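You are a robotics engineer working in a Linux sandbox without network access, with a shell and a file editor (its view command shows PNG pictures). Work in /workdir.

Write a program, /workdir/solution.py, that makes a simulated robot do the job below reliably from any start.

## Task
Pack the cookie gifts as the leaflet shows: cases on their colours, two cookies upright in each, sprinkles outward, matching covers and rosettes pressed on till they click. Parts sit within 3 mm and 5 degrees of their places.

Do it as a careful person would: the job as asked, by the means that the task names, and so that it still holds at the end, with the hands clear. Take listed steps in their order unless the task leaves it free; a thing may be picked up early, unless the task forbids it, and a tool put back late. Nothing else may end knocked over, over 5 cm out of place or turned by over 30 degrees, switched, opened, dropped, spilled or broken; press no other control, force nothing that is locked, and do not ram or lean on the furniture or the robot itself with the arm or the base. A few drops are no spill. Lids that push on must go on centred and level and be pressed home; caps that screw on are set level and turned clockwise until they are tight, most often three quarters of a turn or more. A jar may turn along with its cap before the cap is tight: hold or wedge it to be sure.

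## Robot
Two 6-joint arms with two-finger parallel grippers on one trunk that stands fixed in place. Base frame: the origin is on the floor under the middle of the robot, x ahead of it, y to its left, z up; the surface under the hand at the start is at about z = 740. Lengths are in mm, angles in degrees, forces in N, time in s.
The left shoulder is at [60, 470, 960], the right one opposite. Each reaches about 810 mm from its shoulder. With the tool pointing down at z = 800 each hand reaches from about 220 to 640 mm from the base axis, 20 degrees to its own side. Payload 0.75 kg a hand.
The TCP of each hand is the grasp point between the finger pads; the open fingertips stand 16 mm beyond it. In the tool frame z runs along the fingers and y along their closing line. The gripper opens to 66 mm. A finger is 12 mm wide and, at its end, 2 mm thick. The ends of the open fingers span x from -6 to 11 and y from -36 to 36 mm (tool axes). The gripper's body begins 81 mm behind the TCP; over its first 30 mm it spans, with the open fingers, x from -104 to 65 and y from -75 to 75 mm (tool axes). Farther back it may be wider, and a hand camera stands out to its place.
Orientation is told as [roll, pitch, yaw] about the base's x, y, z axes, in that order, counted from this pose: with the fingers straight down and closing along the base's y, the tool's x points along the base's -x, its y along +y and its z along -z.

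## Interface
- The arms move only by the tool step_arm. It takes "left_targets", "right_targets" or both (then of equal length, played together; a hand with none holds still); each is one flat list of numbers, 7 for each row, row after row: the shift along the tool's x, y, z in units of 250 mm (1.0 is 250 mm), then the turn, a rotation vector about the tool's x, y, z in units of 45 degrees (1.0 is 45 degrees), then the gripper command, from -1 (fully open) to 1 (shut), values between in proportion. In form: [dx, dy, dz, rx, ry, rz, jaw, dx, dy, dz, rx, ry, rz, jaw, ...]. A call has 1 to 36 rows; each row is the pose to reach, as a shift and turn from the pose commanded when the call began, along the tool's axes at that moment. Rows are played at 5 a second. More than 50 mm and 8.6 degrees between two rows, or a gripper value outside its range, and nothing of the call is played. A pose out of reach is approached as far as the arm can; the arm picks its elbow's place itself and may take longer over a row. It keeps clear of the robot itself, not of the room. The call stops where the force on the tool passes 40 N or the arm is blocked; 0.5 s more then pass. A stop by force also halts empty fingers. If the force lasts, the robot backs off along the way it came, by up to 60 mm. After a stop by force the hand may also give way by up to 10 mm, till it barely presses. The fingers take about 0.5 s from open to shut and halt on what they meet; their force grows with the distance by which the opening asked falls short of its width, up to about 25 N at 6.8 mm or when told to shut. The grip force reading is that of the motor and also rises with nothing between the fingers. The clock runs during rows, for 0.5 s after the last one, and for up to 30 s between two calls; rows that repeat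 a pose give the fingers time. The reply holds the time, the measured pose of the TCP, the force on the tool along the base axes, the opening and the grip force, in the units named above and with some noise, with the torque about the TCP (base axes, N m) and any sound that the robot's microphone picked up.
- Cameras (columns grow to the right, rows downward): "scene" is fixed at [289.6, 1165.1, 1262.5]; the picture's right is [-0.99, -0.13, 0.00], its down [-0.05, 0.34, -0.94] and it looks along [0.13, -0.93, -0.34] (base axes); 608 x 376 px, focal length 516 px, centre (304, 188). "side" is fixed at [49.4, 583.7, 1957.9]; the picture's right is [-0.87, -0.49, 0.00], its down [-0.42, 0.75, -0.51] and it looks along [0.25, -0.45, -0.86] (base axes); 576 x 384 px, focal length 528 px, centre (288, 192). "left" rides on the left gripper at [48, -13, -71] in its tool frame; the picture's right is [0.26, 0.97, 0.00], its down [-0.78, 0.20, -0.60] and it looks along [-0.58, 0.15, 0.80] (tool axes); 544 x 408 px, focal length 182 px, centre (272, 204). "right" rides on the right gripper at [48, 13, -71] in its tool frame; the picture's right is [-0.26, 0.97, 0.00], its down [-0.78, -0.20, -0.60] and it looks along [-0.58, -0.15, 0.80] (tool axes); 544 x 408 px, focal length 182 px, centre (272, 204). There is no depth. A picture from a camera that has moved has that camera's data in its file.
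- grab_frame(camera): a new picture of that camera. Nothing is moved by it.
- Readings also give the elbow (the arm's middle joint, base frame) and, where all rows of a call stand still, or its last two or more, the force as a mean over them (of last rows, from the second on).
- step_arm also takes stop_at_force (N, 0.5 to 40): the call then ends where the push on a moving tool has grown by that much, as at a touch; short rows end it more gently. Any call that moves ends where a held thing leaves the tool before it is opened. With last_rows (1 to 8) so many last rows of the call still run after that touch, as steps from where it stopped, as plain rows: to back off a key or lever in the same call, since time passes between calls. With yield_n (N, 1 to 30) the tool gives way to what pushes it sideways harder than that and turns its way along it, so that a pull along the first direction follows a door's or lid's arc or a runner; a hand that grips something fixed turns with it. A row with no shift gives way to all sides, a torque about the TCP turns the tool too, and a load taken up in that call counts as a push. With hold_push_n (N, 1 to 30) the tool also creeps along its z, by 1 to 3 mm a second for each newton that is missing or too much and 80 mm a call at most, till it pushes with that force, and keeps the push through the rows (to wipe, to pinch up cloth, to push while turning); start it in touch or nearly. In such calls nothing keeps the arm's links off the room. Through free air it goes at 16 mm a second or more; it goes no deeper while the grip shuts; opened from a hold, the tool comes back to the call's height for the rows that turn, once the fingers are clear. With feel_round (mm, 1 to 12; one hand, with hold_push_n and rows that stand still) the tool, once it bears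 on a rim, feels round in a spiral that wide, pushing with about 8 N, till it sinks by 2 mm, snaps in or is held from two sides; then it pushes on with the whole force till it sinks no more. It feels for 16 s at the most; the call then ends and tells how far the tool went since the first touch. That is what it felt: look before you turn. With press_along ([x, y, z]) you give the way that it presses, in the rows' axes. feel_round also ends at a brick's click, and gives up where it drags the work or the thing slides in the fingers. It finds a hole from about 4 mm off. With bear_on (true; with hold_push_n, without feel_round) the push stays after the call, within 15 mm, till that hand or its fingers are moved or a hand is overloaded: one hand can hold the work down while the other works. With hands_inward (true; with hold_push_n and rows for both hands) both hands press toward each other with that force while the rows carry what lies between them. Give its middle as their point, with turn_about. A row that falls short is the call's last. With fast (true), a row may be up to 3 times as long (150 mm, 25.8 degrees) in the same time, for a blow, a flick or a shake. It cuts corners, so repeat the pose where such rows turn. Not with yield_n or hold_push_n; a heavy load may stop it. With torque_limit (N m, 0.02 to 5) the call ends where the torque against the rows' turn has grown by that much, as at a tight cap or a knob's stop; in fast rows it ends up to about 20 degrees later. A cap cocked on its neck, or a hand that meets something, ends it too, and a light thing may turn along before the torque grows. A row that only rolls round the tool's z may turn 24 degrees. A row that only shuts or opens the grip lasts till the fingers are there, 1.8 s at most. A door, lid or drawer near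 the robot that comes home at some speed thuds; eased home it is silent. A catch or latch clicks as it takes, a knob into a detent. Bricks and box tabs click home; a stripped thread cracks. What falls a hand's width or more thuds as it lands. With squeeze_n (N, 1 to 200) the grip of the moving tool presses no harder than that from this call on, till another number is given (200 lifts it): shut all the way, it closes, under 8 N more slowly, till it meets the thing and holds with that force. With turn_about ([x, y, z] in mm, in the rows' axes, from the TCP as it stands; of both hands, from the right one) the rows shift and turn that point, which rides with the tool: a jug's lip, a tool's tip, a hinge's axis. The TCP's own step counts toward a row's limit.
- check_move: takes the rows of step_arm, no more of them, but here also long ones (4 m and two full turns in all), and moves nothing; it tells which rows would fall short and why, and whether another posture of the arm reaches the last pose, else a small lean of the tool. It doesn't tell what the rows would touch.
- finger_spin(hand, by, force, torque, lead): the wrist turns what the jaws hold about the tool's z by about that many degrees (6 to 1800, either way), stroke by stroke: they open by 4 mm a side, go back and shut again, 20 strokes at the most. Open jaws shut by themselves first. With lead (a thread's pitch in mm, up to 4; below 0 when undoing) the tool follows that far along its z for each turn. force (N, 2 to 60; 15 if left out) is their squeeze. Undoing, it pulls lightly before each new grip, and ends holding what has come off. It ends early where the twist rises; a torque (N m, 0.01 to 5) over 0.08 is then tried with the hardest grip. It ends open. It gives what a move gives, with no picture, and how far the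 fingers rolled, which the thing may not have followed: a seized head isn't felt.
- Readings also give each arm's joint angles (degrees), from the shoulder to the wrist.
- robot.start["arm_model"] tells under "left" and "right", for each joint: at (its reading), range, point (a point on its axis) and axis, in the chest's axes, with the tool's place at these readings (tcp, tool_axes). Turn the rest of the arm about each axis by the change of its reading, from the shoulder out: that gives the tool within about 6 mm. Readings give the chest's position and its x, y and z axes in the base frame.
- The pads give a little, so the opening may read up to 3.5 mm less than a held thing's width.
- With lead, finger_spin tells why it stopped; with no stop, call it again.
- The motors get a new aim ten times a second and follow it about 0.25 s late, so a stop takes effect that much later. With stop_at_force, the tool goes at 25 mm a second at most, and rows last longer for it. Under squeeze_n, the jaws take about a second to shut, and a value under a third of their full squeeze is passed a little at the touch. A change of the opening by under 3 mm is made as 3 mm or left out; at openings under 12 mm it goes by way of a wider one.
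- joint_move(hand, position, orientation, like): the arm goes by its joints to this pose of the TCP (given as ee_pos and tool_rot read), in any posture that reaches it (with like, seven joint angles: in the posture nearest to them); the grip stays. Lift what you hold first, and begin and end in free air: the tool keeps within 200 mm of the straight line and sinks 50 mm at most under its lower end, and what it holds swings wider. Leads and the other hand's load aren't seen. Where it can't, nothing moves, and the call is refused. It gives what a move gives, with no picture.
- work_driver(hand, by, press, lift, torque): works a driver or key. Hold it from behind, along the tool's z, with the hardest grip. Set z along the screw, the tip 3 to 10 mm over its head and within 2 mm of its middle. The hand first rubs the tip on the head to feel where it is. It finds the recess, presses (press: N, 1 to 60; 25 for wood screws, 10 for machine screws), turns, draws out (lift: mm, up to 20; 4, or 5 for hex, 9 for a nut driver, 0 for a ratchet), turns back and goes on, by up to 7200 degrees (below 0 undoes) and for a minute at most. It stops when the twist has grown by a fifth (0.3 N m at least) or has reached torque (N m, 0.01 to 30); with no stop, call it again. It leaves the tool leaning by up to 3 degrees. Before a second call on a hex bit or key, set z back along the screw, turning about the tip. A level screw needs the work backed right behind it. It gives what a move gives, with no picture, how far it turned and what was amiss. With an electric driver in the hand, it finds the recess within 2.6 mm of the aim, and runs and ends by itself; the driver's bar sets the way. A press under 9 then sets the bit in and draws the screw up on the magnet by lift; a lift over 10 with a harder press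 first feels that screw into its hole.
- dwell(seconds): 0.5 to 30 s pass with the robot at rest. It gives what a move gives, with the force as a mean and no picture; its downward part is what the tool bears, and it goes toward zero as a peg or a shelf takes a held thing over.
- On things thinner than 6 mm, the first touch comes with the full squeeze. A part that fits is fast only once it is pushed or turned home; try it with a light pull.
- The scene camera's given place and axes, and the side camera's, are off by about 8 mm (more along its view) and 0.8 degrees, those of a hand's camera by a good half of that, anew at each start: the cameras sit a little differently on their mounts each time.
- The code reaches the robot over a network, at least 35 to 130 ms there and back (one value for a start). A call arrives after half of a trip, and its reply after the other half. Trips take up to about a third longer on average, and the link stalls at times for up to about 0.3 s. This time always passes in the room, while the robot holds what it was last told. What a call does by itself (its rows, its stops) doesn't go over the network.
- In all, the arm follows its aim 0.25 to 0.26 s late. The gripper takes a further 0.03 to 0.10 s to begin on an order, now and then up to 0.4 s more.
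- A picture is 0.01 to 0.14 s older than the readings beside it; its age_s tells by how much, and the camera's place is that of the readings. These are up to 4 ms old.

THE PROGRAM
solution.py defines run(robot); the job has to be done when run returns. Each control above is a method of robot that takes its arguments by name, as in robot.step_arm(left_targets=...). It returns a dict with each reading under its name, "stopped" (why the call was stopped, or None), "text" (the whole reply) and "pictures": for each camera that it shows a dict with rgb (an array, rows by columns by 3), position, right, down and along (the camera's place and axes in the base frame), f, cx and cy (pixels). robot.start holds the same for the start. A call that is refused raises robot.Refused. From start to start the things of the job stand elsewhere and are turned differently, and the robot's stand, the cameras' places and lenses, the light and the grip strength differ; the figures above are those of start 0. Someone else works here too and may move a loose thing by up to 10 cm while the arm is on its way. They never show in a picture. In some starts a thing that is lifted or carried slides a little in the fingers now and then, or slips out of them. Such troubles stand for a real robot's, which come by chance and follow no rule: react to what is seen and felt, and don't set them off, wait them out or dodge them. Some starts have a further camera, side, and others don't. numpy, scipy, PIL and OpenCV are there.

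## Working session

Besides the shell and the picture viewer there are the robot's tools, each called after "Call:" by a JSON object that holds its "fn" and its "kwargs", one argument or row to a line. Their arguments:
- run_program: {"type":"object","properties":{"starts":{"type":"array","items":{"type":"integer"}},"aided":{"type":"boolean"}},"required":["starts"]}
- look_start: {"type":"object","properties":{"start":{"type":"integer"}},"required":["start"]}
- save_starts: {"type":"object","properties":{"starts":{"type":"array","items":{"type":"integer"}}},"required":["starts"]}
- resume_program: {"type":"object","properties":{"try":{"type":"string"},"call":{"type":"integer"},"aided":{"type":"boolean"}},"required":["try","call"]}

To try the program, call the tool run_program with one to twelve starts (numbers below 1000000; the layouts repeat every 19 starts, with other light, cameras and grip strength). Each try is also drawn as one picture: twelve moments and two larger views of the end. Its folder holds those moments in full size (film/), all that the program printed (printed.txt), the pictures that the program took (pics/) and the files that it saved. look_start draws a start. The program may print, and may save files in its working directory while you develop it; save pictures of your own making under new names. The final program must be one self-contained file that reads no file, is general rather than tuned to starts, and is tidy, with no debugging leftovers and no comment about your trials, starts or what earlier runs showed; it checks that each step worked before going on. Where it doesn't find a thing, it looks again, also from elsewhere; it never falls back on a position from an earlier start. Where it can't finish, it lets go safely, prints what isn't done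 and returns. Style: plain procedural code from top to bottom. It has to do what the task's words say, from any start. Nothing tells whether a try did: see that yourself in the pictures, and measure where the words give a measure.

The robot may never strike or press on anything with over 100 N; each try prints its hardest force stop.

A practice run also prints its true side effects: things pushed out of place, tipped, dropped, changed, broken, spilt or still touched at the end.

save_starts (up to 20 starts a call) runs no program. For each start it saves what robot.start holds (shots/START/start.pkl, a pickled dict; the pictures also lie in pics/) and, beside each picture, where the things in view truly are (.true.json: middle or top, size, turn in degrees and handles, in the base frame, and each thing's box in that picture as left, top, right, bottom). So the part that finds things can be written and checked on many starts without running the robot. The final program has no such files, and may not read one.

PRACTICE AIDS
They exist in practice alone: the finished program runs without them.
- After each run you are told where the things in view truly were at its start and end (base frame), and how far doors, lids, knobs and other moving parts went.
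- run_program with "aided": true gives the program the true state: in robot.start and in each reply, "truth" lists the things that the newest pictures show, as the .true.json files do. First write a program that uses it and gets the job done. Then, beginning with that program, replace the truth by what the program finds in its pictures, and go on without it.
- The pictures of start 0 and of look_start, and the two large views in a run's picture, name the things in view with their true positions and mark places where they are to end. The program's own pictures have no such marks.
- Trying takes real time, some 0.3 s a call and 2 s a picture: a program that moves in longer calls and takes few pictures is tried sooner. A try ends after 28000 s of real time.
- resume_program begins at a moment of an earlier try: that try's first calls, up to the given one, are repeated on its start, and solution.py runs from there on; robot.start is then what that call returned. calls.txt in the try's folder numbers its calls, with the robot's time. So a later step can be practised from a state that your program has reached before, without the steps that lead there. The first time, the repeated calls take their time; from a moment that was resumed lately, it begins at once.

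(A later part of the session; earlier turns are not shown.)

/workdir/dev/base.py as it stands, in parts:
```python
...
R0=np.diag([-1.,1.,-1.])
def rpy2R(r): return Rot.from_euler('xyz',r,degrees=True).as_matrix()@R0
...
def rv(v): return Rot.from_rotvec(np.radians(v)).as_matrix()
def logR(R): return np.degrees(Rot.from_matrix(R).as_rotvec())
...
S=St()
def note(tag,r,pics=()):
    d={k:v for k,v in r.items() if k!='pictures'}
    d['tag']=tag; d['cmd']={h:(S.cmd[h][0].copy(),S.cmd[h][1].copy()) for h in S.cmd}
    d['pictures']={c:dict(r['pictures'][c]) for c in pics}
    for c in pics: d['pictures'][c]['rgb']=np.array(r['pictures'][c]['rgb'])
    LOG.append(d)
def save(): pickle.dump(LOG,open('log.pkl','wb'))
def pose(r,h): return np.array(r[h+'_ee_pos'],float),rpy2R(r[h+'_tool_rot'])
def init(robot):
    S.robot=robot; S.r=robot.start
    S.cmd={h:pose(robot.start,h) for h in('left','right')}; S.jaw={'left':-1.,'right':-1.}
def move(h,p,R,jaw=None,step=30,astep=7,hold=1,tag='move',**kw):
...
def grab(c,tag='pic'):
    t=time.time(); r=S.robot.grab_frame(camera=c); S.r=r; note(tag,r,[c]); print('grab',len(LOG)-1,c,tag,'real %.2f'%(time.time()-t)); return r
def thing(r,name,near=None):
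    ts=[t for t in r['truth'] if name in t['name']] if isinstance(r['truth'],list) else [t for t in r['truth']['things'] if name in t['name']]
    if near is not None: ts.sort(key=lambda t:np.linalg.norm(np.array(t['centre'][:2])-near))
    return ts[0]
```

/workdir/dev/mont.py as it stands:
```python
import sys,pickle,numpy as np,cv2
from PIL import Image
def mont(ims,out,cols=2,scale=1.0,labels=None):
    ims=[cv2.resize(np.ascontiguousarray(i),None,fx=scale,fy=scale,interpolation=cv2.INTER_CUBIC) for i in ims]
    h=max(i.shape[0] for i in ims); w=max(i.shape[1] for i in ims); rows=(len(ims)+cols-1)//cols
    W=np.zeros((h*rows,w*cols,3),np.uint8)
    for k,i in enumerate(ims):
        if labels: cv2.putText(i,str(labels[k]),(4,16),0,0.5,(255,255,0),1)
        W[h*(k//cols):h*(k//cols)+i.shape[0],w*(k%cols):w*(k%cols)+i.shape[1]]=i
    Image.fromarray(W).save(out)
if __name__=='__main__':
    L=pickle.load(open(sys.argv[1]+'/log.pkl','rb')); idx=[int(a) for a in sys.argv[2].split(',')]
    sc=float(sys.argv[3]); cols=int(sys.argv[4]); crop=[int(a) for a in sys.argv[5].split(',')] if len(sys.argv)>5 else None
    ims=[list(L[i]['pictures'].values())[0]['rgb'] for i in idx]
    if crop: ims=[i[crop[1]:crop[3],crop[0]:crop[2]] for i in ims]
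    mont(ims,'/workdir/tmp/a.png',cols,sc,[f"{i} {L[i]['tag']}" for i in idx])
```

View /workdir/tmp/a.png

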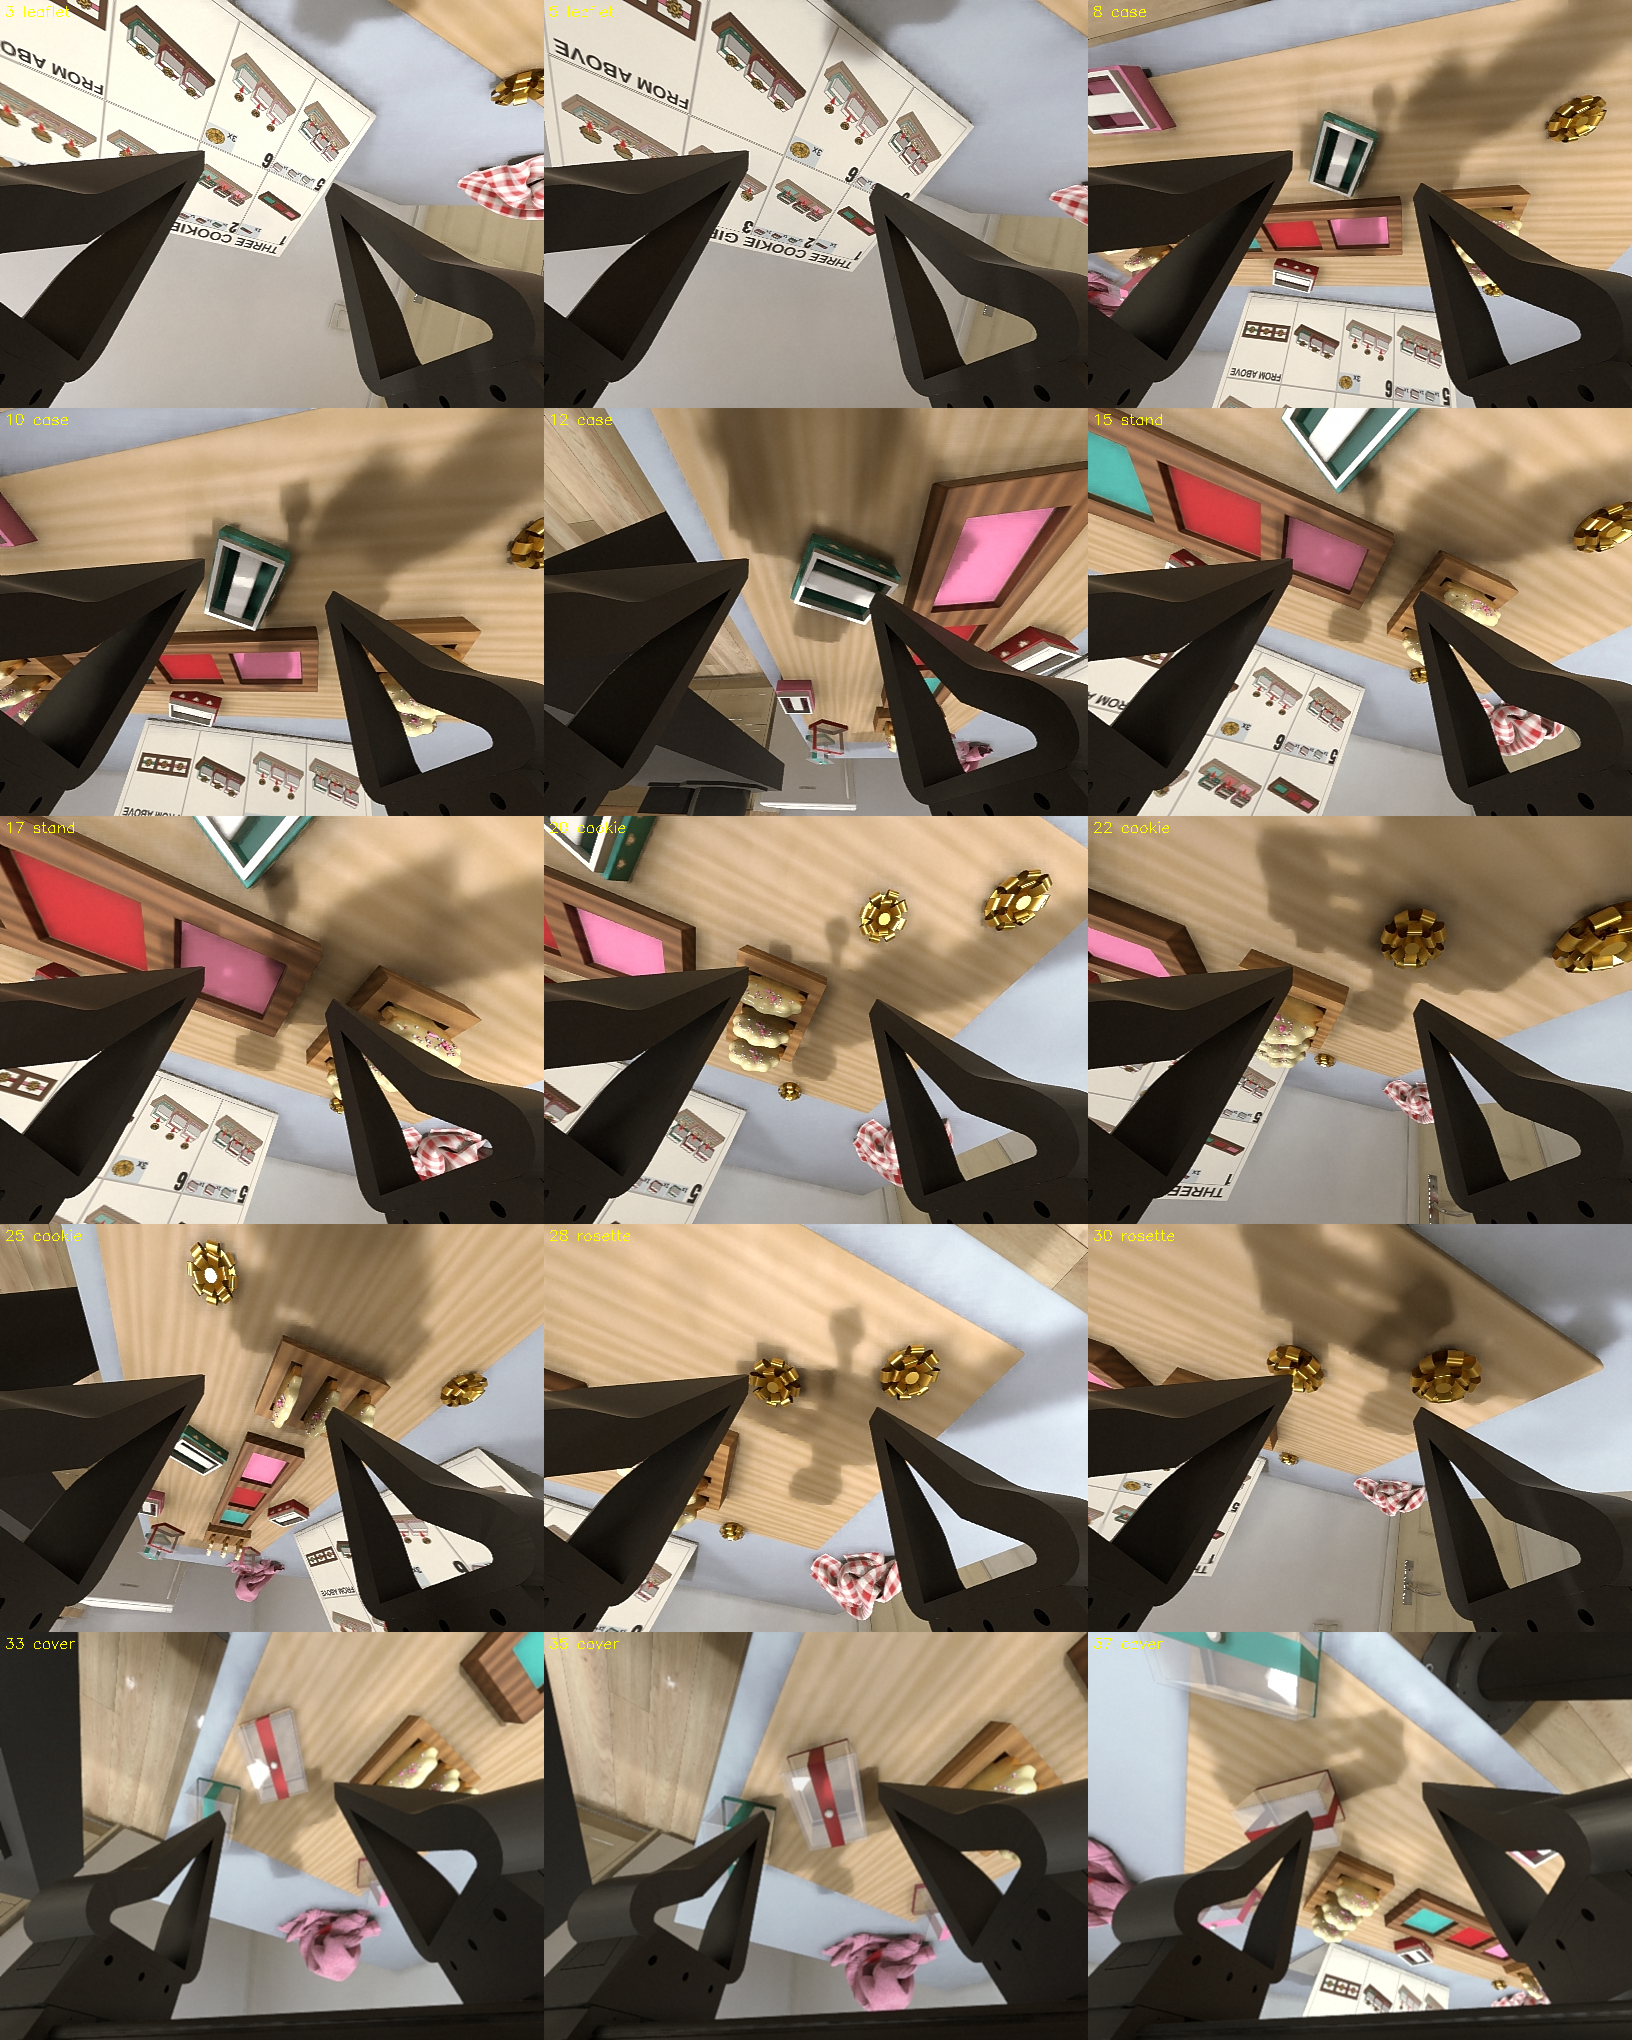

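```bash
cd /workdir; cat > dev/kin.py <<'E'
SIDE={'left':-1.,'right':1.}
def Rz(a): a=np.radians(a); c,s=np.cos(a),np.sin(a); return np.array([[c,-s,0],[s,c,0],[0,0,1.]])
def Ry(a): a=np.radians(a); c,s=np.cos(a),np.sin(a); return np.array([[c,0,s],[0,1.,0],[-s,0,c]])
def Rx(a): a=np.radians(a); c,s=np.cos(a),np.sin(a); return np.array([[1.,0,0],[0,c,-s],[0,s,c]])
LT=199.7
def shoulder(h): return np.array([60.,-470*SIDE[h],960.])
def fk(h,q):
    A=Rz(q[0]); w=shoulder(h)+A@(Ry(q[1])@[60,0,300.]+Ry(q[1]+q[2])@[0,0,300.])
    R=A@Ry(q[1]+q[2])@Rz(q[3])@Ry(q[4])@Rz(q[5]); return w+LT*R[:,2],R
def ik(h,p,R):
    d=p-LT*R[:,2]-shoulder(h); az=np.degrees(np.arctan2(d[1],d[0])); L=np.linalg.norm(d); a=np.hypot(60,300); b=300.
    if L>=a+b: return None
    off=np.degrees(np.arctan2(60,300)); e=np.degrees(np.arccos((L*L-a*a-b*b)/(2*a*b)))
    q2=np.degrees(np.arctan2(np.hypot(d[0],d[1]),d[2])-np.arccos((a*a+L*L-b*b)/(2*a*L)))-off; q3=e+off
    M=(Rz(az)@Ry(q2+q3)).T@R
    return np.array([az,q2,q3,np.degrees(np.arctan2(M[1,2],M[0,2])),np.degrees(np.arccos(np.clip(M[2,2],-1,1))),np.degrees(np.arctan2(M[2,1],-M[2,0]))])
def readq(r,h):
    j=r[h+'_joint angles']; s=SIDE[h]; return np.array([s*j[0],j[1],j[3],s*j[4],j[5],s*j[6]])
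E
cat > tmp/t.py <<'E'
exec(open('dev/base.py').read()); exec(open('dev/kin.py').read())
np.set_printoptions(precision=2,suppress=True,linewidth=170)
L=pickle.load(open('runs/002_start0/log.pkl','rb'))
for d in L[:12]+L[-7:]:
    if 'time' not in d: continue
    for h in ('left','right'):
        p,R=pose(d,h); q=readq(d,h); pf,Rf=fk(h,q); print(h,pf-p,logR(Rf@R.T),ik(h,p,R)-q)
E
python3 tmp/t.py | head -20
cat > dev/e2.py <<'E'
def mq(h,q,tag,n=1,hold=1):
    p,R=fk(h,q); p0,Rc=S.cmd[h]; d=Rc.T@(p-p0); w=logR(Rc.T@R); rows=[]
    for i in list(range(1,n+1))+[n]*hold: rows+=list(d*i/n/250)+list(w*i/n/45)+[S.jaw[h]]
    r=S.robot.step_arm(**{h+'_targets':[float(x) for x in rows]}); S.cmd[h]=(p,R); note(tag,r); return r
def run(robot):
    init(robot); rng=np.random.default_rng(0)
    try:
        for h,p in (('left',[340,60,880]),('right',[380,-260,900])):
            move(h,p,rpy2R([0,0,0]))
            q0=ik(h,*S.cmd[h])
            for j in range(6):
                for a in [.25,.5,.75,1,1.25,1.5,2,2.5,2.25,2,1.75,1.5,1.25,1,.5,0]:
                    q=q0.copy(); q[j]+=a; mq(h,q,'hyst %s %d'%(h,j),hold=0)
            for k in range(25):
                mq(h,q0+rng.normal(0,1.0,6),'rand '+h,n=2)
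            r=robot.dwell(seconds=2); note('dwell',r)
            r=robot.dwell(seconds=5); note('dwell',r)
            move(h,np.array(p)+[0,-150*SIDE[h],60],rpy2R([0,0,0]))
    finally: save()
E
cat dev/base.py dev/kin.py dev/e2.py > solution.py
```

```text
left [ 0.41 -0.24  0.4 ] [-0.04  0.   -0.06] [-0.02 -0.04  0.15  0.03 -0.09 -0.09]
right [ 0.1  -0.09  0.44] [-0.05 -0.03  0.1 ] [-0.02 -0.    0.09  0.06 -0.08  0.08]
left [ 0.3  -0.34 -0.1 ] [-0.05  0.06 -0.02] [-0.02 -0.11  0.21  0.18 -0.02 -0.17]
right [ 0.1  -0.09  0.54] [-0.05 -0.03  0.1 ] [-0.02 -0.    0.11  0.06 -0.09  0.08]
left [-0.16 -0.26 -1.37] [ 0.08  0.11 -0.07] [ 0.01 -0.42  0.64  0.2  -0.21 -0.34]
right [0.1  0.01 0.54] [-0.05 -0.03  0.1 ] [-0.03 -0.01  0.11  0.06 -0.1   0.07]
left [-0.15 -1.04 -0.41] [-0.04  0.04 -0.17] [ 0.05 -0.1   0.11  0.1   0.09 -0.14]
right [-0.05  0.22  0.64] [0.04 0.01 0.1 ] [-0.02 -0.    0.12 -0.04 -0.11  0.08]
left [ 0.1  -0.35  0.29] [ 0.06 -0.   -0.1 ] [ 0.03 -0.07  0.18 -0.05 -0.16 -0.05]
right [0.27 0.47 0.64] [ 0.08 -0.08  0.1 ] [-0.03 -0.01  0.13 -0.04 -0.01  0.07]
left [ 0.64  0.46 -0.6 ] [ 0.12 -0.01 -0.1 ] [-0.06 -0.12  0.09 -0.1  -0.06 -0.11]
right [0.27 0.47 0.64] [ 0.08 -0.08  0.1 ] [-0.03 -0.01  0.13 -0.04 -0.01  0.07]
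left [ 0.23 -0.19 -0.6 ] [ 0.12  0.02 -0.05] [ 0.02 -0.17  0.19 -0.08 -0.12  0.01]
right [-0.06  0.32  0.22] [0.04 0.11 0.1 ] [-0.01 -0.07  0.12 -0.08 -0.13  0.09]
left [0.09 0.19 0.04] [ 0.05  0.01 -0.01] [-0.01 -0.01  0.02 -0.04 -0.04  0.  ]
right [ 0.06  0.31 -0.11] [0.06 0.1  0.04] [ 0.02 -0.08  0.08 -0.13 -0.05  0.13]
left [ 0.42 -0.02  0.19] [-0.    0.02 -0.01] [-0.04 -0.05  0.11  0.01 -0.07 -0.06]
right [ 0.18 -0.05 -0.39] [0.05 0.09 0.03] [ 0.08 -0.1   0.05 -0.13 -0.    0.2 ]
left [ 0.49 -0.49 -0.15] [-0.03  0.08  0.04] [-0.01 -0.16  0.17  0.07 -0.07 -0.  ]
right [-0.02  0.08 -0.07] [-0.07  0.08  0.13] [-0.03 -0.06  0.08  0.03 -0.12  0.08]
```

Call:
{"fn": "run_program", "kwargs": {
  "starts": [0]
}}

```text
start 0: the program ran to its end; ended at 232 s after 250 calls; force stops 0; side effects: none; picture: runs/003_start0/film.png
truly, at the start (base frame, mm): gift display stand middle [485.0, -20.0, 758.0], turned -90.0 degrees; pink cookie case middle [310.0, -136.0, 760.0], turned 87.0 degrees; gift cookie middle [459.0, 210.0, 780.0], turned -90.0 degrees; gift cookie middle [459.0, -250.0, 780.0], turned -90.0 degrees; red cookie case middle [583.0, -55.0, 760.0], turned -116.0 degrees; gift cookie middle [495.0, 210.0, 780.0], turned -90.0 degrees; gift cookie middle [495.0, -250.0, 780.0], turned -90.0 degrees; teal cookie case middle [387.0, 66.0, 760.0], turned -29.0 degrees; gift cookie middle [531.0, 210.0, 780.0], turned -90.0 degrees; gift cookie middle [531.0, -250.0, 780.0], turned -90.0 degrees; pink striped cover middle [592.0, -382.0, 774.0], turned -45.0 degrees; gold rosette middle [628.0, 270.0, 755.0], turned -71.0 degrees; red striped cover middle [345.0, -309.0, 774.0], turned -42.0 degrees; gold rosette middle [334.0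, 349.0, 755.0], turned 25.0 degrees; teal striped cover middle [317.0, -407.0, 774.0], turned -73.0 degrees; gold rosette middle [377.0, 269.0, 755.0], turned 8.0 degrees
truly, at the end (base frame, mm): gift display stand middle [485.0, -20.0, 758.0], turned -90.0 degrees; pink cookie case middle [310.0, -136.0, 760.0], turned 87.0 degrees; gift cookie middle [459.0, 210.0, 780.0], turned -90.0 degrees; gift cookie middle [459.0, -250.0, 780.0], turned -90.0 degrees; red cookie case middle [583.0, -55.0, 760.0], turned -116.0 degrees; gift cookie middle [495.0, 210.0, 780.0], turned -90.0 degrees; gift cookie middle [495.0, -250.0, 780.0], turned -90.0 degrees; teal cookie case middle [387.0, 66.0, 760.0], turned -29.0 degrees; gift cookie middle [531.0, 210.0, 780.0], turned -90.0 degrees; gift cookie middle [531.0, -250.0, 780.0], turned -90.0 degrees; pink striped cover middle [592.0, -382.0, 774.0], turned -45.0 degrees; gold rosette middle [628.0, 270.0, 755.0], turned -71.0 degrees; red striped cover middle [345.0, -309.0, 774.0], turned -42.0 degrees; gold rosette middle [334.0, 349.0, 755.0], turned 25.0 degrees; teal striped cover middle [317.0, -407.0, 774.0], turned -73.0 degrees; gold rosette middle [377.0, 269.0, 755.0], turned 8.0 degrees
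move left t 1.4 real 1.57 err [ 1.7 -1.5  5.8] [-0.6 -0.4 -0.1] F [1.2, -1.4, 2.1] w 66.0 None []
move left t 115.7 real 2.13 err [ 0.1 -0.8 -4.3] [-0.1  0.5  0.1] F [5.4, -5.8, -0.5] w 66.0 None []
move right t 117.7 real 1.58 err [2.2 0.3 6. ] [ 0.2 -0.5  0. ] F [0.9, 1.3, 3.3] w 66.0 None []
move right t 231.5 real 2.23 err [ 2.6  0.5 -1.8] [ 0.3  0.1 -0. ] F [7.7, 2.5, 0.4] w 66.0 None []
```

```bash
cd /workdir; python3 -c "import matplotlib; print(matplotlib.__version__)"; pip list 2>/dev/null | head -30; cat > tmp/t.py <<'E'
exec(open('dev/base.py').read()); exec(open('dev/kin.py').read())
np.set_printoptions(precision=2,suppress=True,linewidth=190)
L=pickle.load(open('runs/003_start0/log.pkl','rb'))
for h in('left','right'):
  for j in range(6):
    D=[d for d in L if d['tag']=='hyst %s %d'%(h,j)]
    qc=np.array([ik(h,*d['cmd'][h]) for d in D]); qm=np.array([ik(h,*pose(d,h)) for d in D]); q0=qc[-1]
    if h=='left' and j==0: print((qc-q0)[:,j])
    print(h,j,(qm-q0)[:,j])
h='left'
D=[d for d in L if d['tag'] in('rand '+h,)]
qc=np.array([ik(h,*d['cmd'][h]) for d in D]); qm=np.array([ik(h,*pose(d,h)) for d in D])
for i in range(1,14): print(qm[i]-qm[i-1],qc[i]-qm[i],D[i][h+'_ft_force'])
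for d in L:
    if d['tag']=='dwell': print(d['left_ee_pos'],d['right_ee_pos'],d['left_ft_force'])
print(D[-1]['left_ee_pos'])
E
python3 tmp/t.py
```

```text
[0.25 0.5  0.75 1.   1.25 1.5  2.   2.5  2.25 2.   1.75 1.5  1.25 1.   0.5  0.  ]
left 0 [0.03 0.23 0.53 0.8  1.02 1.46 1.92 2.37 2.39 2.11 1.89 1.68 1.42 1.16 0.61 0.06]
left 1 [-0.29 -0.32  0.12  0.46  0.62  1.28  1.55  1.94  2.01  2.01  1.95  2.02  1.99  1.97  1.54  1.05]
left 2 [0.05 0.47 0.51 0.54 0.79 1.18 1.32 1.92 1.97 1.91 1.85 1.56 1.39 1.01 0.95 0.47]
left 3 [0.16 0.54 0.54 0.84 0.92 1.55 1.55 2.17 2.17 2.16 1.87 1.87 1.57 1.19 0.8  0.3 ]
left 4 [0.34 0.43 0.32 0.84 0.85 1.32 1.79 2.4  2.42 2.13 2.16 1.95 1.62 1.07 0.61 0.22]
left 5 [-0.2   0.36  0.48  0.48  0.95  1.42  2.    2.19  2.27  2.27  2.07  2.08  1.91  1.12  0.9   0.33]
right 0 [0.14 0.42 0.75 0.81 1.   1.47 2.   2.47 2.46 2.04 1.92 1.79 1.6  1.21 0.55 0.31]
right 1 [-0.32  0.11  0.25  0.67  0.75  1.15  1.5   2.12  2.13  2.09  2.06  2.06  2.07  1.96  1.62  0.93]
right 2 [-0.06  0.04  0.13  0.51  0.54  0.87  1.6   1.96  2.    1.94  1.94  1.91  1.41  1.16  0.72  0.2 ]
right 3 [-0.17  0.4   0.5   0.5   1.01  1.1   1.77  1.77  1.77  1.8   1.71  1.71  1.36  0.82  0.66 -0.16]
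right 4 [0.2  0.53 0.75 0.91 0.98 1.14 1.97 2.4  2.55 2.52 2.48 1.9  1.78 1.24 0.97 0.25]
right 5 [0.36 0.36 0.85 0.85 1.27 1.28 2.19 2.61 2.45 1.97 1.97 1.57 1.57 1.22 1.16 0.5 ]
[ 1.09  0.23 -0.86 -1.1   0.01 -0.15] [ 0.16  0.5  -0.34 -0.23  0.01 -0.15] [-4.7, 7.7, -0.1]
[-3.59  0.03 -0.81  0.42  0.26 -0.73] [ 0.12 -0.7  -0.08 -0.12 -0.17  0.22] [-0.7, 1.2, -2.5]
[ 2.96  0.02  1.29  1.88 -0.47  1.02] [-0.11  0.54 -0.25  0.1   0.18 -0.13] [-1.8, 2.7, -0.2]
[ 0.3  -0.01 -0.58 -2.16  0.3   0.04] [ 0.09 -0.4  -0.29 -0.03  0.09 -0.29] [-2.3, 3.2, -1.9]
[-1.64 -0.05  0.27  1.22  0.21 -0.05] [-0.18 -0.65  0.03  0.22  0.56 -0.11] [4.5, -5.6, -1.0]
[ 0.14 -0.01  0.57  0.98 -0.5   1.1 ] [ 0.03 -0.56  0.4   0.19 -0.42 -0.05] [4.4, -6.8, 0.2]
[ 2.04 -0.02  0.05 -1.4   2.05  0.54] [-0.01  0.37 -0.17 -0.21  0.25 -0.15] [-0.5, 1.6, -0.6]
[ 0.33  0.4   0.06 -1.01 -0.7  -1.33] [ 0.11  0.5  -0.14 -0.1  -0.52 -0.12] [-2.7, 3.5, 1.0]
[-2.93  0.02 -0.    1.58 -1.54 -1.49] [-0.05 -0.44 -0.07  0.22 -0.16  0.05] [3.4, -4.3, -0.2]
[ 0.68 -1.19  1.39 -0.67  0.83  0.43] [ 0.12 -0.82 -0.14 -0.3   0.53  0.02] [5.1, -8.6, -3.3]
[ 2.17  0.88 -0.52 -1.99  0.09  1.07] [-0.03  0.79 -0.73 -0.02  0.17 -0.1 ] [-5.0, 6.8, 0.4]
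[-0.45 -0.07  0.14  0.68 -0.38  0.32] [-0.17 -1.09  0.32  0.18 -0.17 -0.17] [6.9, -9.6, -2.2]
[-0.86  0.88 -0.88  0.69  0.1  -1.8 ] [-0.26  0.65 -0.43  0.17  0.02 -0.4 ] [-4.9, 6.8, 0.7]
[346.4, 53.7, 882.0] [363.2, -325.2, 1057.9] [1.8, -2.0, -2.6]
[347.1, 53.0, 884.1] [363.2, -325.2, 1057.9] [1.8, -2.2, -3.0]
[339.2, 210.4, 940.3] [389.6, -259.6, 901.3] [-0.3, -0.4, -1.4]
[339.2, 210.4, 940.3] [389.0, -260.2, 900.6] [0.5, -0.3, -0.3]
[345.9, 54.8, 880.3]Traceback (most recent call last):
  File "<string>", line 1, in <module>
    import matplotlib; print(matplotlib.__version__)
    ^^^^^^^^^^^^^^^^^
ModuleNotFoundError: No module named 'matplotlib'
```

```bash
cd /workdir; cat > dev/e3.py <<'E'
def reach(h,p,R):
    q=ik(h,p,R)
    return q is not None and q[2]>25 and abs(q[5])<165 and 15<q[4]<120 and q[1]<68 and abs(q[3])<100
def path_ok(h,p,R):
    p0,Rc=S.cmd[h]; w=logR(Rc.T@R); qp=ik(h,p0,Rc)
    for s in np.linspace(0,1,30):
        pp,RR=p0+(p-p0)*s,Rc@rv(w*s)
        if not reach(h,pp,RR): return False
        q=ik(h,pp,RR)
        if np.abs(q-qp).max()>60: return False
        qp=q
    return True
def goto(h,p,R,safe=870):
    p=np.array(p,float); p0,Rc=S.cmd[h]
    up=p0.copy(); up[2]=max(safe,p0[2]); over=p.copy(); over[2]=max(safe,p[2])
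    S.cmd[h]=(up,Rc); ok=path_ok(h,over,R); S.cmd[h]=(p0,Rc)
    if not ok or not reach(h,p,R): return False
    if up[2]>p0[2]+1: move(h,up,Rc,hold=0,step=45)
    move(h,over,R,hold=0,step=45,astep=8.4); move(h,p,R,hold=2,step=45); return True
def views(h,name,near,zt,specs):
    for yaw,pitch in specs:
        try: t=thing(S.r,name,near)
        except IndexError: t=thing(S.robot.start,name,near)
        c=np.array(t['centre'],float); near=c[:2]
        R=Rz(yaw)@Ry(pitch)@R0
        d=R@np.array([-.35,-.1*SIDE[h]*1,.93]); cam=np.array([48,13*SIDE[h],-71.])
        # the thing lies on the ray d from the camera; the fingertips stay at zt
        zc=zt+(R@(cam-[0,0,16]))[2]; s=(c[2]-zc)/d[2]; p=c-d*s-R@cam
        if goto(h,p,R): grab(h,name)
        else: print('skip',name,yaw,pitch)
def run(robot):
    init(robot)
    try:
        for h in('left','right'):
            for j in(-0.5,0,0.5,1,-1):
                move(h,*S.cmd[h],jaw=j,hold=4,tag='jaw'); grab(h,'jaw')
        move('right',[300,-480,980],rpy2R([0,0,0]))
        sp=[(-50,20),(-50,-25),(-110,-10),(-160,0),(-100,20),(-40,0),(10,-10),(60,-5),(20,20)]
        views('left','case',np.array([330,200]),795,sp)
        views('left','rosette',np.array([330,350]),782,[(-50,20),(-10,-30),(-80,0)])
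        views('left','cookie',np.array([400,250]),828,[(-90,20),(-90,-10),(-150,0),(-60,-15),(0,-35),(0,0),(60,0),(0,20)])
        views('left','stand',None,815,[(-50,-15),(-50,-30),(-10,-20),(-90,-20)])
        goto('left',[300,480,980],rpy2R([0,0,0]))
        views('right','cover',np.array([330,-330]),822,[(-a,b) for a,b in sp]+[(0,-45)])
        goto('right',[300,-480,980],rpy2R([0,0,0]))
    finally: save()
E
cat dev/base.py dev/kin.py dev/e3.py > solution.py
```

```text
(no output)
```

Call:
{"fn": "run_program", "kwargs": {
  "starts": [0,1,7],
  "aided": true
}}

```text
start 0: the program ran to its end; ended at 161 s after 153 calls; force stops 0; side effects: none; picture: runs/004_start0/film.png
truly, at the start (base frame, mm): gift display stand middle [485.0, -20.0, 758.0], turned -90.0 degrees; pink cookie case middle [310.0, -136.0, 760.0], turned 87.0 degrees; gift cookie middle [459.0, 210.0, 780.0], turned -90.0 degrees; gift cookie middle [459.0, -250.0, 780.0], turned -90.0 degrees; red cookie case middle [583.0, -55.0, 760.0], turned -116.0 degrees; gift cookie middle [495.0, 210.0, 780.0], turned -90.0 degrees; gift cookie middle [495.0, -250.0, 780.0], turned -90.0 degrees; teal cookie case middle [387.0, 66.0, 760.0], turned -29.0 degrees; gift cookie middle [531.0, 210.0, 780.0], turned -90.0 degrees; gift cookie middle [531.0, -250.0, 780.0], turned -90.0 degrees; pink striped cover middle [592.0, -382.0, 774.0], turned -45.0 degrees; gold rosette middle [628.0, 270.0, 755.0], turned -71.0 degrees; red striped cover middle [345.0, -309.0, 774.0], turned -42.0 degrees; gold rosette middle [334.0, 349.0, 755.0], turned 25.0 degrees; teal striped cover middle [317.0, -407.0, 774.0], turned -73.0 degrees; gold rosette middle [377.0, 269.0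, 755.0], turned 8.0 degrees
truly, at the end (base frame, mm): gift display stand middle [488.0, 10.0, 758.0], turned -89.0 degrees; pink cookie case middle [310.0, -136.0, 760.0], turned 87.0 degrees; gift cookie middle [459.0, 210.0, 780.0], turned -90.0 degrees; gift cookie middle [459.0, -250.0, 780.0], turned -90.0 degrees; red cookie case middle [583.0, -55.0, 760.0], turned -116.0 degrees; gift cookie middle [495.0, 210.0, 780.0], turned -90.0 degrees; gift cookie middle [495.0, -250.0, 780.0], turned -90.0 degrees; teal cookie case middle [387.0, 66.0, 760.0], turned -29.0 degrees; gift cookie middle [531.0, 210.0, 780.0], turned -90.0 degrees; gift cookie middle [531.0, -250.0, 780.0], turned -90.0 degrees; pink striped cover middle [592.0, -382.0, 774.0], turned -45.0 degrees; gold rosette middle [628.0, 270.0, 755.0], turned -71.0 degrees; red striped cover middle [345.0, -309.0, 774.0], turned -42.0 degrees; gold rosette middle [334.0, 349.0, 755.0], turned 25.0 degrees; teal striped cover middle [317.0, -407.0, 774.0], turned -73.0 degrees; gold rosette middle [377.0, 269.0, 755.0], turned 8.0 degrees
51 err [-1.6 -1.6  0.3] [-0.2  0.2 -0.3] F [-3.9, -2.2, 0.6] w 65.5 None []
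move right t 132.3 real 1.38 err [4.2 1.2 4.7] [ 0.2 -0.8 -0.1] F [0.7, 0.3, 3.4] w 65.5 None []
grab 125 right cover real 0.78
move right t 133.2 real 0.63 err [-2.7 -1.7 -6.2] [-0.6  0.7 -0.1] F [0.4, -0.6, -4.7] w 65.5 None []
move right t 135.3 real 1.58 err [-1.5 -1.2 -0.5] [-0.1 -0.1  0.2] F [-4.7, -4.1, 0.0] w 65.5 None []
move right t 136.5 real 0.80 err [2.1 2.4 5. ] [ 0.4 -0.6  0.2] F [0.8, 0.8, 2.4] w 65.5 None []
grab 129 right cover real 0.80
move right t 137.3 real 0.87 err [-2.1 -2.3 -4.7] [-0.8  0.6  0.2] F [-1.0, -0.8, -4.8] w 65.5 None []
move right t 139.5 real 1.59 err [ 1.  -0.1 -1.7] [-0.5  0.3  0.4] F [5.4, 4.1, -1.4] w 65.5 None []
move right t 140.7 real 1.37 err [4.  1.1 5. ] [ 0.1 -0.8  0.2] F [0.9, 1.1, 3.0] w 65.5 None []
grab 133 right cover real 0.89
move right t 141.5 real 0.81 err [-2.1 -3.  -4.8] [-0.7  0.6  0.1] F [-0.1, -0.2, -4.5] w 65.5 None []
move right t 143.5 real 1.32 err [ 2.  -0.5 -0.9] [-0.1  0.4  0.2] F [5.3, 4.1, -1.4] w 65.5 None []
move right t 144.7 real 0.92 err [3.  0.3 3.3] [ 0.3 -0.7 -0. ] F [1.4, 0.4, 3.3] w 65.5 None []
grab 137 right cover real 0.87
move right t 145.5 real 0.68 err [-1.7 -3.6 -7.1] [-0.7  0.5 -0.1] F [-1.1, -0.3, -4.2] w 65.5 None []
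move right t 147.3 real 1.44 err [-0.9 -0.9  0.9] [-0.1 -0.2  0.8] F [-5.4, -3.3, -0.4] w 65.5 None []
move right t 148.5 real 1.45 err [3.3 2.5 4.2] [ 0.4 -0.7  0.4] F [1.6, 1.3, 4.1] w 65.5 None []
grab 141 right cover real 0.85
move right t 149.3 real 0.63 err [-1.1 -1.5 -7.1] [-0.7  0.5  0.3] F [-1.6, 1.1, -4.9] w 65.5 None []
move right t 151.1 real 1.32 err [-1.9 -0.3  0.4] [-0.  -0.3 -0.1] F [-7.2, -2.6, 0.1] w 65.5 None []
move right t 152.3 real 0.89 err [3.2 2.  3.2] [ 0.3 -0.8 -0.2] F [2.1, 0.5, 3.1] w 65.5 None []
grab 145 right cover real 0.89
move right t 153.1 real 0.65 err [-5.6 -0.5 -7.4] [ 0.   0.9 -0.1] F [-0.5, -0.7, -4.5] w 65.5 None []
move right t 155.6 real 1.81 err [2.  2.3 4.7] [ 0.9 -0.4 -0.2] F [0.5, 1.5, 2.5] w 65.5 None []
move right t 156.8 real 1.33 err [2.3 2.1 5.8] [ 0.6 -0.7 -0.2] F [0.4, 0.5, 2.6] w 65.5 None []
grab 149 right cover real 0.76
move right t 157.6 real 0.83 err [-0.6 -4.2 -1.8] [-0.8 -0.2  0.2] F [0.6, -0.6, -4.0] w 65.5 None []
move right t 159.4 real 1.49 err [-2.9  1.  -1.4] [ 0.3 -0.3  0.1] F [-4.6, 0.2, -1.8] w 65.5 None []
move right t 160.6 real 1.08 err [-2.7  1.1 -0.8] [ 0.4 -0.2  0.1] F [-5.3, 0.7, -3.4] w 65.5 None []

start 1: the program ran to its end; ended at 157 s after 153 calls; force stops 0; side effects: none; picture: runs/004_start1/film.png
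truly, at the start (base frame, mm): gift display stand middle [544.0, 103.0, 758.0], turned 114.0 degrees; pink cookie case middle [307.0, -10.0, 760.0], turned 78.0 degrees; gift cookie middle [459.0, 310.0, 780.0], turned -90.0 degrees; gift cookie middle [459.0, -150.0, 780.0], turned -90.0 degrees; red cookie case middle [356.0, 209.0, 760.0], turned -170.0 degrees; gift cookie middle [495.0, 310.0, 780.0], turned -90.0 degrees; gift cookie middle [495.0, -150.0, 780.0], turned -90.0 degrees; teal cookie case middle [379.0, 107.0, 760.0], turned 125.0 degrees; gift cookie middle [531.0, 310.0, 780.0], turned -90.0 degrees; gift cookie middle [531.0, -150.0, 780.0], turned -90.0 degrees; pink striped cover middle [448.0, -349.0, 774.0], turned 90.0 degrees; gold rosette middle [348.0, 350.0, 755.0], turned -16.0 degrees; red striped cover middle [603.0, -236.0, 774.0], turned -16.0 degrees; gold rosette middle [646.0, 468.0, 752.0], turned -41.0 degrees; teal striped cover middle [322.0, -337.0, 774.0], turned 40.0 degrees; gold rosette middle [626.0, 346.0, 755.0], turned 20.0 degrees
truly, at the end (base frame, mm): gift display stand middle [544.0, 103.0, 758.0], turned 114.0 degrees; pink cookie case middle [307.0, -10.0, 760.0], turned 78.0 degrees; gift cookie middle [459.0, 310.0, 780.0], turned -90.0 degrees; gift cookie middle [459.0, -150.0, 780.0], turned -90.0 degrees; red cookie case middle [356.0, 209.0, 760.0], turned -170.0 degrees; gift cookie middle [495.0, 310.0, 780.0], turned -90.0 degrees; gift cookie middle [495.0, -150.0, 780.0], turned -90.0 degrees; teal cookie case middle [411.0, 64.0, 760.0], turned 126.0 degrees; gift cookie middle [531.0, 310.0, 780.0], turned -90.0 degrees; gift cookie middle [531.0, -150.0, 780.0], turned -90.0 degrees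; pink striped cover middle [448.0, -349.0, 774.0], turned 90.0 degrees; gold rosette middle [348.0, 350.0, 755.0], turned -16.0 degrees; red striped cover middle [603.0, -236.0, 774.0], turned -16.0 degrees; gold rosette middle [646.0, 468.0, 752.0], turned -41.0 degrees; teal striped cover middle [322.0, -337.0, 774.0], turned 40.0 degrees; gold rosette middle [626.0, 346.0, 755.0], turned 20.0 degrees
 real 1.38 err [-0.3  0.2 -0.8] [ 0.3  0.5 -0.7] F [0.8, 0.0, -0.5] w 65.9 None []
move right t 129.8 real 0.97 err [2.8 2.  3.9] [ 0.6 -0.4 -0.6] F [0.6, -0.1, 3.2] w 65.9 None []
grab 125 right cover real 0.83
move right t 130.6 real 0.66 err [-2.1 -0.2 -4.6] [ 0.1  0.7 -0.3] F [0.2, 0.3, -3.8] w 65.9 None []
move right t 132.8 real 1.53 err [-0.6 -0.5  0.9] [ 0.5 -0.1  0.1] F [-3.4, -3.5, 0.4] w 65.9 None []
move right t 133.9 real 1.55 err [2.2 1.9 3.6] [ 0.6 -0.5 -0.3] F [0.3, -0.6, 4.0] w 65.9 None []
grab 129 right cover real 0.75
move right t 134.8 real 0.81 err [-1.5 -1.4 -4.7] [-0.4  0.5 -0.3] F [0.0, -0.2, -4.3] w 65.9 None []
move right t 136.9 real 1.81 err [ 0.1  1.6 -1.6] [0.  0.4 0.6] F [5.8, 1.9, -1.9] w 65.9 None []
move right t 138.1 real 1.16 err [2.5 2.9 4.3] [ 0.5 -0.5  0.4] F [0.8, 0.6, 3.3] w 65.9 None []
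grab 133 right cover real 0.89
move right t 138.9 real 0.84 err [-3.1 -0.1 -4.9] [-0.   0.6  0.3] F [0.3, 0.1, -3.7] w 65.9 None []
move right t 140.8 real 1.65 err [ 1.   0.7 -0.9] [ 0.2  0.4 -0.2] F [4.1, 2.5, -1.9] w 65.9 None []
move right t 142.0 real 1.50 err [1.5 1.2 4.3] [ 0.5 -0.3 -0.2] F [1.1, -0.1, 2.9] w 65.9 None []
grab 137 right cover real 0.73
move right t 142.8 real 0.65 err [-2.7 -1.8 -3.4] [-0.1  0.5 -0.1] F [0.1, 0.3, -4.9] w 65.9 None []
move right t 144.5 real 1.52 err [-1.5  0.8  1. ] [ 0.2 -0.2  0.4] F [-4.8, -2.4, 0.2] w 65.9 None []
move right t 145.7 real 0.91 err [1.8 3.1 3.2] [ 0.4 -0.3  0.1] F [0.0, 1.0, 3.4] w 65.9 None []
grab 141 right cover real 0.84
move right t 146.5 real 0.72 err [-1.5 -0.2 -4.8] [-0.3  0.6  0.1] F [-0.7, -0.5, -4.0] w 65.9 None []
move right t 148.2 real 1.33 err [-1.3  1.5  0.2] [ 0.3 -0.4 -0.3] F [-4.9, -2.2, -0.1] w 65.9 None []
move right t 149.4 real 1.24 err [1.8 2.6 3.7] [ 0.5 -0.6 -0.1] F [0.1, -0.3, 2.9] w 65.9 None []
grab 145 right cover real 0.75
move right t 150.2 real 0.85 err [-3.8  1.4 -6.1] [0.3 0.8 0.1] F [-0.6, 0.0, -4.8] w 65.9 None []
move right t 152.6 real 1.82 err [2.1 2.8 1.8] [ 1.1 -0.2 -0.5] F [0.1, 0.4, 2.6] w 65.9 None []
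move right t 153.7 real 0.83 err [4.4 3.9 3.2] [ 0.8 -0.8 -0.1] F [-0.1, 0.5, 1.9] w 65.9 None []
grab 149 right cover real 0.83
move right t 154.5 real 0.66 err [ 2.3 -1.7 -1.5] [-0.3 -0.4  0.1] F [0.9, -1.2, -2.8] w 65.9 None []
move right t 156.3 real 1.38 err [-2.9  1.6 -2.4] [ 0.6 -0.3 -0.2] F [-4.1, 0.9, -1.3] w 65.9 None []
move right t 157.4 real 1.30 err [-2.5  1.6 -1.6] [ 0.6 -0.1 -0.1] F [-3.8, 0.8, -3.0] w 65.9 None []

start 7: the program ran to its end; ended at 166 s after 153 calls; force stops 0; side effects: none; picture: runs/004_start7/film.png
truly, at the start (base frame, mm): gift display stand middle [485.0, 85.0, 758.0], turned -91.0 degrees; pink cookie case middle [323.0, -157.0, 760.0], turned -103.0 degrees; gift cookie middle [463.0, 315.0, 780.0], turned -91.0 degrees; gift cookie middle [454.0, -145.0, 780.0], turned -91.0 degrees; red cookie case middle [318.0, 248.0, 760.0], turned 63.0 degrees; gift cookie middle [499.0, 314.0, 780.0], turned -91.0 degrees; gift cookie middle [490.0, -145.0, 780.0], turned -91.0 degrees; teal cookie case middle [349.0, 97.0, 760.0], turned 60.0 degrees; gift cookie middle [535.0, 314.0, 780.0], turned -91.0 degrees; gift cookie middle [526.0, -146.0, 780.0], turned -91.0 degrees; pink striped cover middle [469.0, -342.0, 774.0], turned -92.0 degrees; gold rosette middle [373.0, 451.0, 755.0], turned 46.0 degrees; red striped cover middle [618.0, -265.0, 774.0], turned -102.0 degrees; gold rosette middle [385.0, 345.0, 755.0], turned -153.0 degrees; teal striped cover middle [328.0, -314.0, 774.0], turned 94.0 degrees; gold rosette middle [582.0, 430.0, 755.0], turned -55.0 degrees
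truly, at the end (base frame, mm): gift display stand middle [485.0, 85.0, 758.0], turned -91.0 degrees; pink cookie case middle [323.0, -157.0, 760.0], turned -103.0 degrees; gift cookie middle [463.0, 315.0, 780.0], turned -91.0 degrees; gift cookie middle [454.0, -145.0, 780.0], turned -91.0 degrees; red cookie case middle [318.0, 248.0, 760.0], turned 63.0 degrees; gift cookie middle [499.0, 314.0, 780.0], turned -91.0 degrees; gift cookie middle [490.0, -145.0, 780.0], turned -91.0 degrees; teal cookie case middle [349.0, 97.0, 760.0], turned 60.0 degrees; gift cookie middle [535.0, 314.0, 780.0], turned -91.0 degrees; gift cookie middle [526.0, -146.0, 780.0], turned -91.0 degrees; pink striped cover middle [469.0, -342.0, 774.0], turned -92.0 degrees; gold rosette middle [373.0, 451.0, 755.0], turned 46.0 degrees; red striped cover middle [618.0, -265.0, 774.0], turned -102.0 degrees; gold rosette middle [385.0, 345.0, 755.0], turned -153.0 degrees; teal striped cover middle [328.0, -314.0, 774.0], turned 94.0 degrees; gold rosette middle [582.0, 430.0, 755.0], turned -55.0 degrees
 135.8 real 1.52 err [-2.6 -0.9 -1.7] [ 0.3  0.5 -0.7] F [-2.1, -1.8, -1.2] w 65.9 None []
move right t 137.0 real 1.29 err [1.3 0.8 2.3] [ 0.7 -0.2 -0.2] F [1.9, 0.6, 2.0] w 65.9 None []
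grab 125 right cover real 0.78
move right t 137.9 real 0.91 err [-3.2 -1.9 -7.1] [ 0.1  0.7 -0.1] F [0.5, 0.3, -5.2] w 65.9 None []
move right t 140.1 real 2.07 err [-0.9 -0.2  1.6] [ 0.7  0.1 -0.2] F [-3.3, -3.6, -0.1] w 65.9 None []
move right t 141.3 real 1.09 err [1.6 2.2 4.7] [ 0.9 -0.3 -0.3] F [-0.4, 1.0, 3.7] w 65.9 None []
grab 129 right cover real 0.86
move right t 142.2 real 0.59 err [-1.2 -1.1 -7.2] [-0.3  0.6 -0.1] F [0.8, -0.2, -5.1] w 65.9 None []
move right t 144.4 real 1.58 err [-0.2  1.6 -2.5] [-0.   0.6  0.7] F [5.9, 2.9, -1.6] w 65.9 None []
move right t 145.7 real 1.27 err [1.8 3.1 4.1] [ 0.7 -0.5  0.5] F [0.4, 0.2, 2.9] w 65.9 None []
grab 133 right cover real 0.76
move right t 146.6 real 0.74 err [-4.7 -0.5 -6.7] [-0.   0.8  0.3] F [0.3, -0.1, -4.4] w 65.9 None []
move right t 148.6 real 1.44 err [ 0.6  1.  -1.6] [ 0.3  0.6 -0.4] F [5.3, 4.0, -2.5] w 65.9 None []
move right t 149.8 real 1.18 err [2.  3.3 3.1] [ 0.8 -0.5 -0.2] F [0.1, 0.3, 3.4] w 65.9 None []
grab 137 right cover real 0.92
move right t 150.7 real 0.67 err [-2.1 -0.2 -5.5] [-0.   0.5  0.1] F [0.1, 0.3, -4.7] w 65.9 None []
move right t 152.5 real 1.37 err [-2.5  1.1  1.7] [ 0.5 -0.4  0.6] F [-4.5, -3.1, -0.8] w 65.9 None []
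move right t 153.7 real 1.31 err [0.7 4.3 3.6] [ 0.9 -0.4  0.1] F [1.1, 0.9, 2.7] w 65.9 None []
grab 141 right cover real 0.78
move right t 154.6 real 0.82 err [-2.8  0.1 -5. ] [0.  0.7 0. ] F [0.2, 0.3, -4.9] w 65.9 None []
move right t 156.6 real 1.94 err [-2.   1.6  1.7] [ 0.5 -0.3  0.1] F [-6.1, -1.8, -0.2] w 65.9 None []
move right t 157.8 real 1.13 err [0.4 2.3 2.8] [ 0.8 -0.5  0.2] F [0.2, -0.7, 3.7] w 65.9 None []
grab 145 right cover real 0.86
move right t 158.8 real 0.73 err [-4.8  1.  -6.8] [0.4 0.9 0.2] F [0.4, 0.4, -4.7] w 65.9 None []
move right t 161.2 real 1.68 err [2.  4.3 2.9] [ 1.3 -0.  -0.3] F [-0.3, 0.7, 2.4] w 65.9 None []
move right t 162.4 real 1.58 err [2.6 3.5 3.8] [ 0.9 -0.6 -0.3] F [0.2, 1.2, 2.7] w 65.9 None []
grab 149 right cover real 0.94
move right t 163.4 real 0.98 err [ 0.1 -2.8 -2.8] [-0.3 -0.1  0. ] F [1.3, -0.9, -4.7] w 65.9 None []
move right t 165.2 real 1.62 err [-2.1  1.  -2.3] [ 0.9 -0.2 -0.1] F [-3.1, 0.0, -2.5] w 65.9 None []
move right t 166.4 real 0.92 err [-1.6  0.8 -1.2] [1. 0. 0.] F [-4.0, 1.0, -2.8] w 65.9 None []
```

```bash
cd /workdir; ls runs; grep -h -c grab runs/00[456]*/printed.txt; grep -h skip runs/00[456]*/printed.txt | tr '\n' ';'
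```

```text
002_start0
003_start0
004_start0
004_start1
004_start7
42
42
42
skip case -50 20;skip rosette -10 -30;skip case -50 -25;skip rosette -10 -30;skip case -50 -25;skip rosette -10 -30;
```

```bash
cd /workdir; python3 - <<'E'
import pickle
for s in (0,1,7):
    L=pickle.load(open(f'runs/004_start{s}/log.pkl','rb'))
    o={}
    for i,d in enumerate(L):
        if d['pictures']: o.setdefault(d['tag'],[]).append(i)
    print(s,o)
E
python3 - <<'E'
import pickle,sys
sys.path.insert(0,'/workdir/dev')
from mont import *
L=pickle.load(open(f'/workdir/runs/004_start0/log.pkl','rb'))
idx=[i for i,d in enumerate(L) if d['pictures'] and d['tag'] in('case','rosette','cookie')]
mont([list(L[i]['pictures'].values())[0]['rgb'][70:230,190:370] for i in idx],'/workdir/tmp/a.png',5,2.2,idx)
E
```

```text
0 {'jaw': [1, 3, 5, 7, 9, 11, 13, 15, 17, 19], 'case': [23, 27, 31, 35, 39, 43, 47, 51], 'rosette': [55, 59], 'cookie': [63, 67, 71, 75, 79, 83, 87, 91], 'stand': [95, 99, 103, 107], 'cover': [113, 117, 121, 125, 129, 133, 137, 141, 145, 149]}
1 {'jaw': [1, 3, 5, 7, 9, 11, 13, 15, 17, 19], 'case': [23, 27, 31, 35, 39, 43, 47, 51], 'rosette': [55, 59], 'cookie': [63, 67, 71, 75, 79, 83, 87, 91], 'stand': [95, 99, 103, 107], 'cover': [113, 117, 121, 125, 129, 133, 137, 141, 145, 149]}
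7 {'jaw': [1, 3, 5, 7, 9, 11, 13, 15, 17, 19], 'case': [23, 27, 31, 35, 39, 43, 47, 51], 'rosette': [55, 59], 'cookie': [63, 67, 71, 75, 79, 83, 87, 91], 'stand': [95, 99, 103, 107], 'cover': [113, 117, 121, 125, 129, 133, 137, 141, 145, 149]}
```

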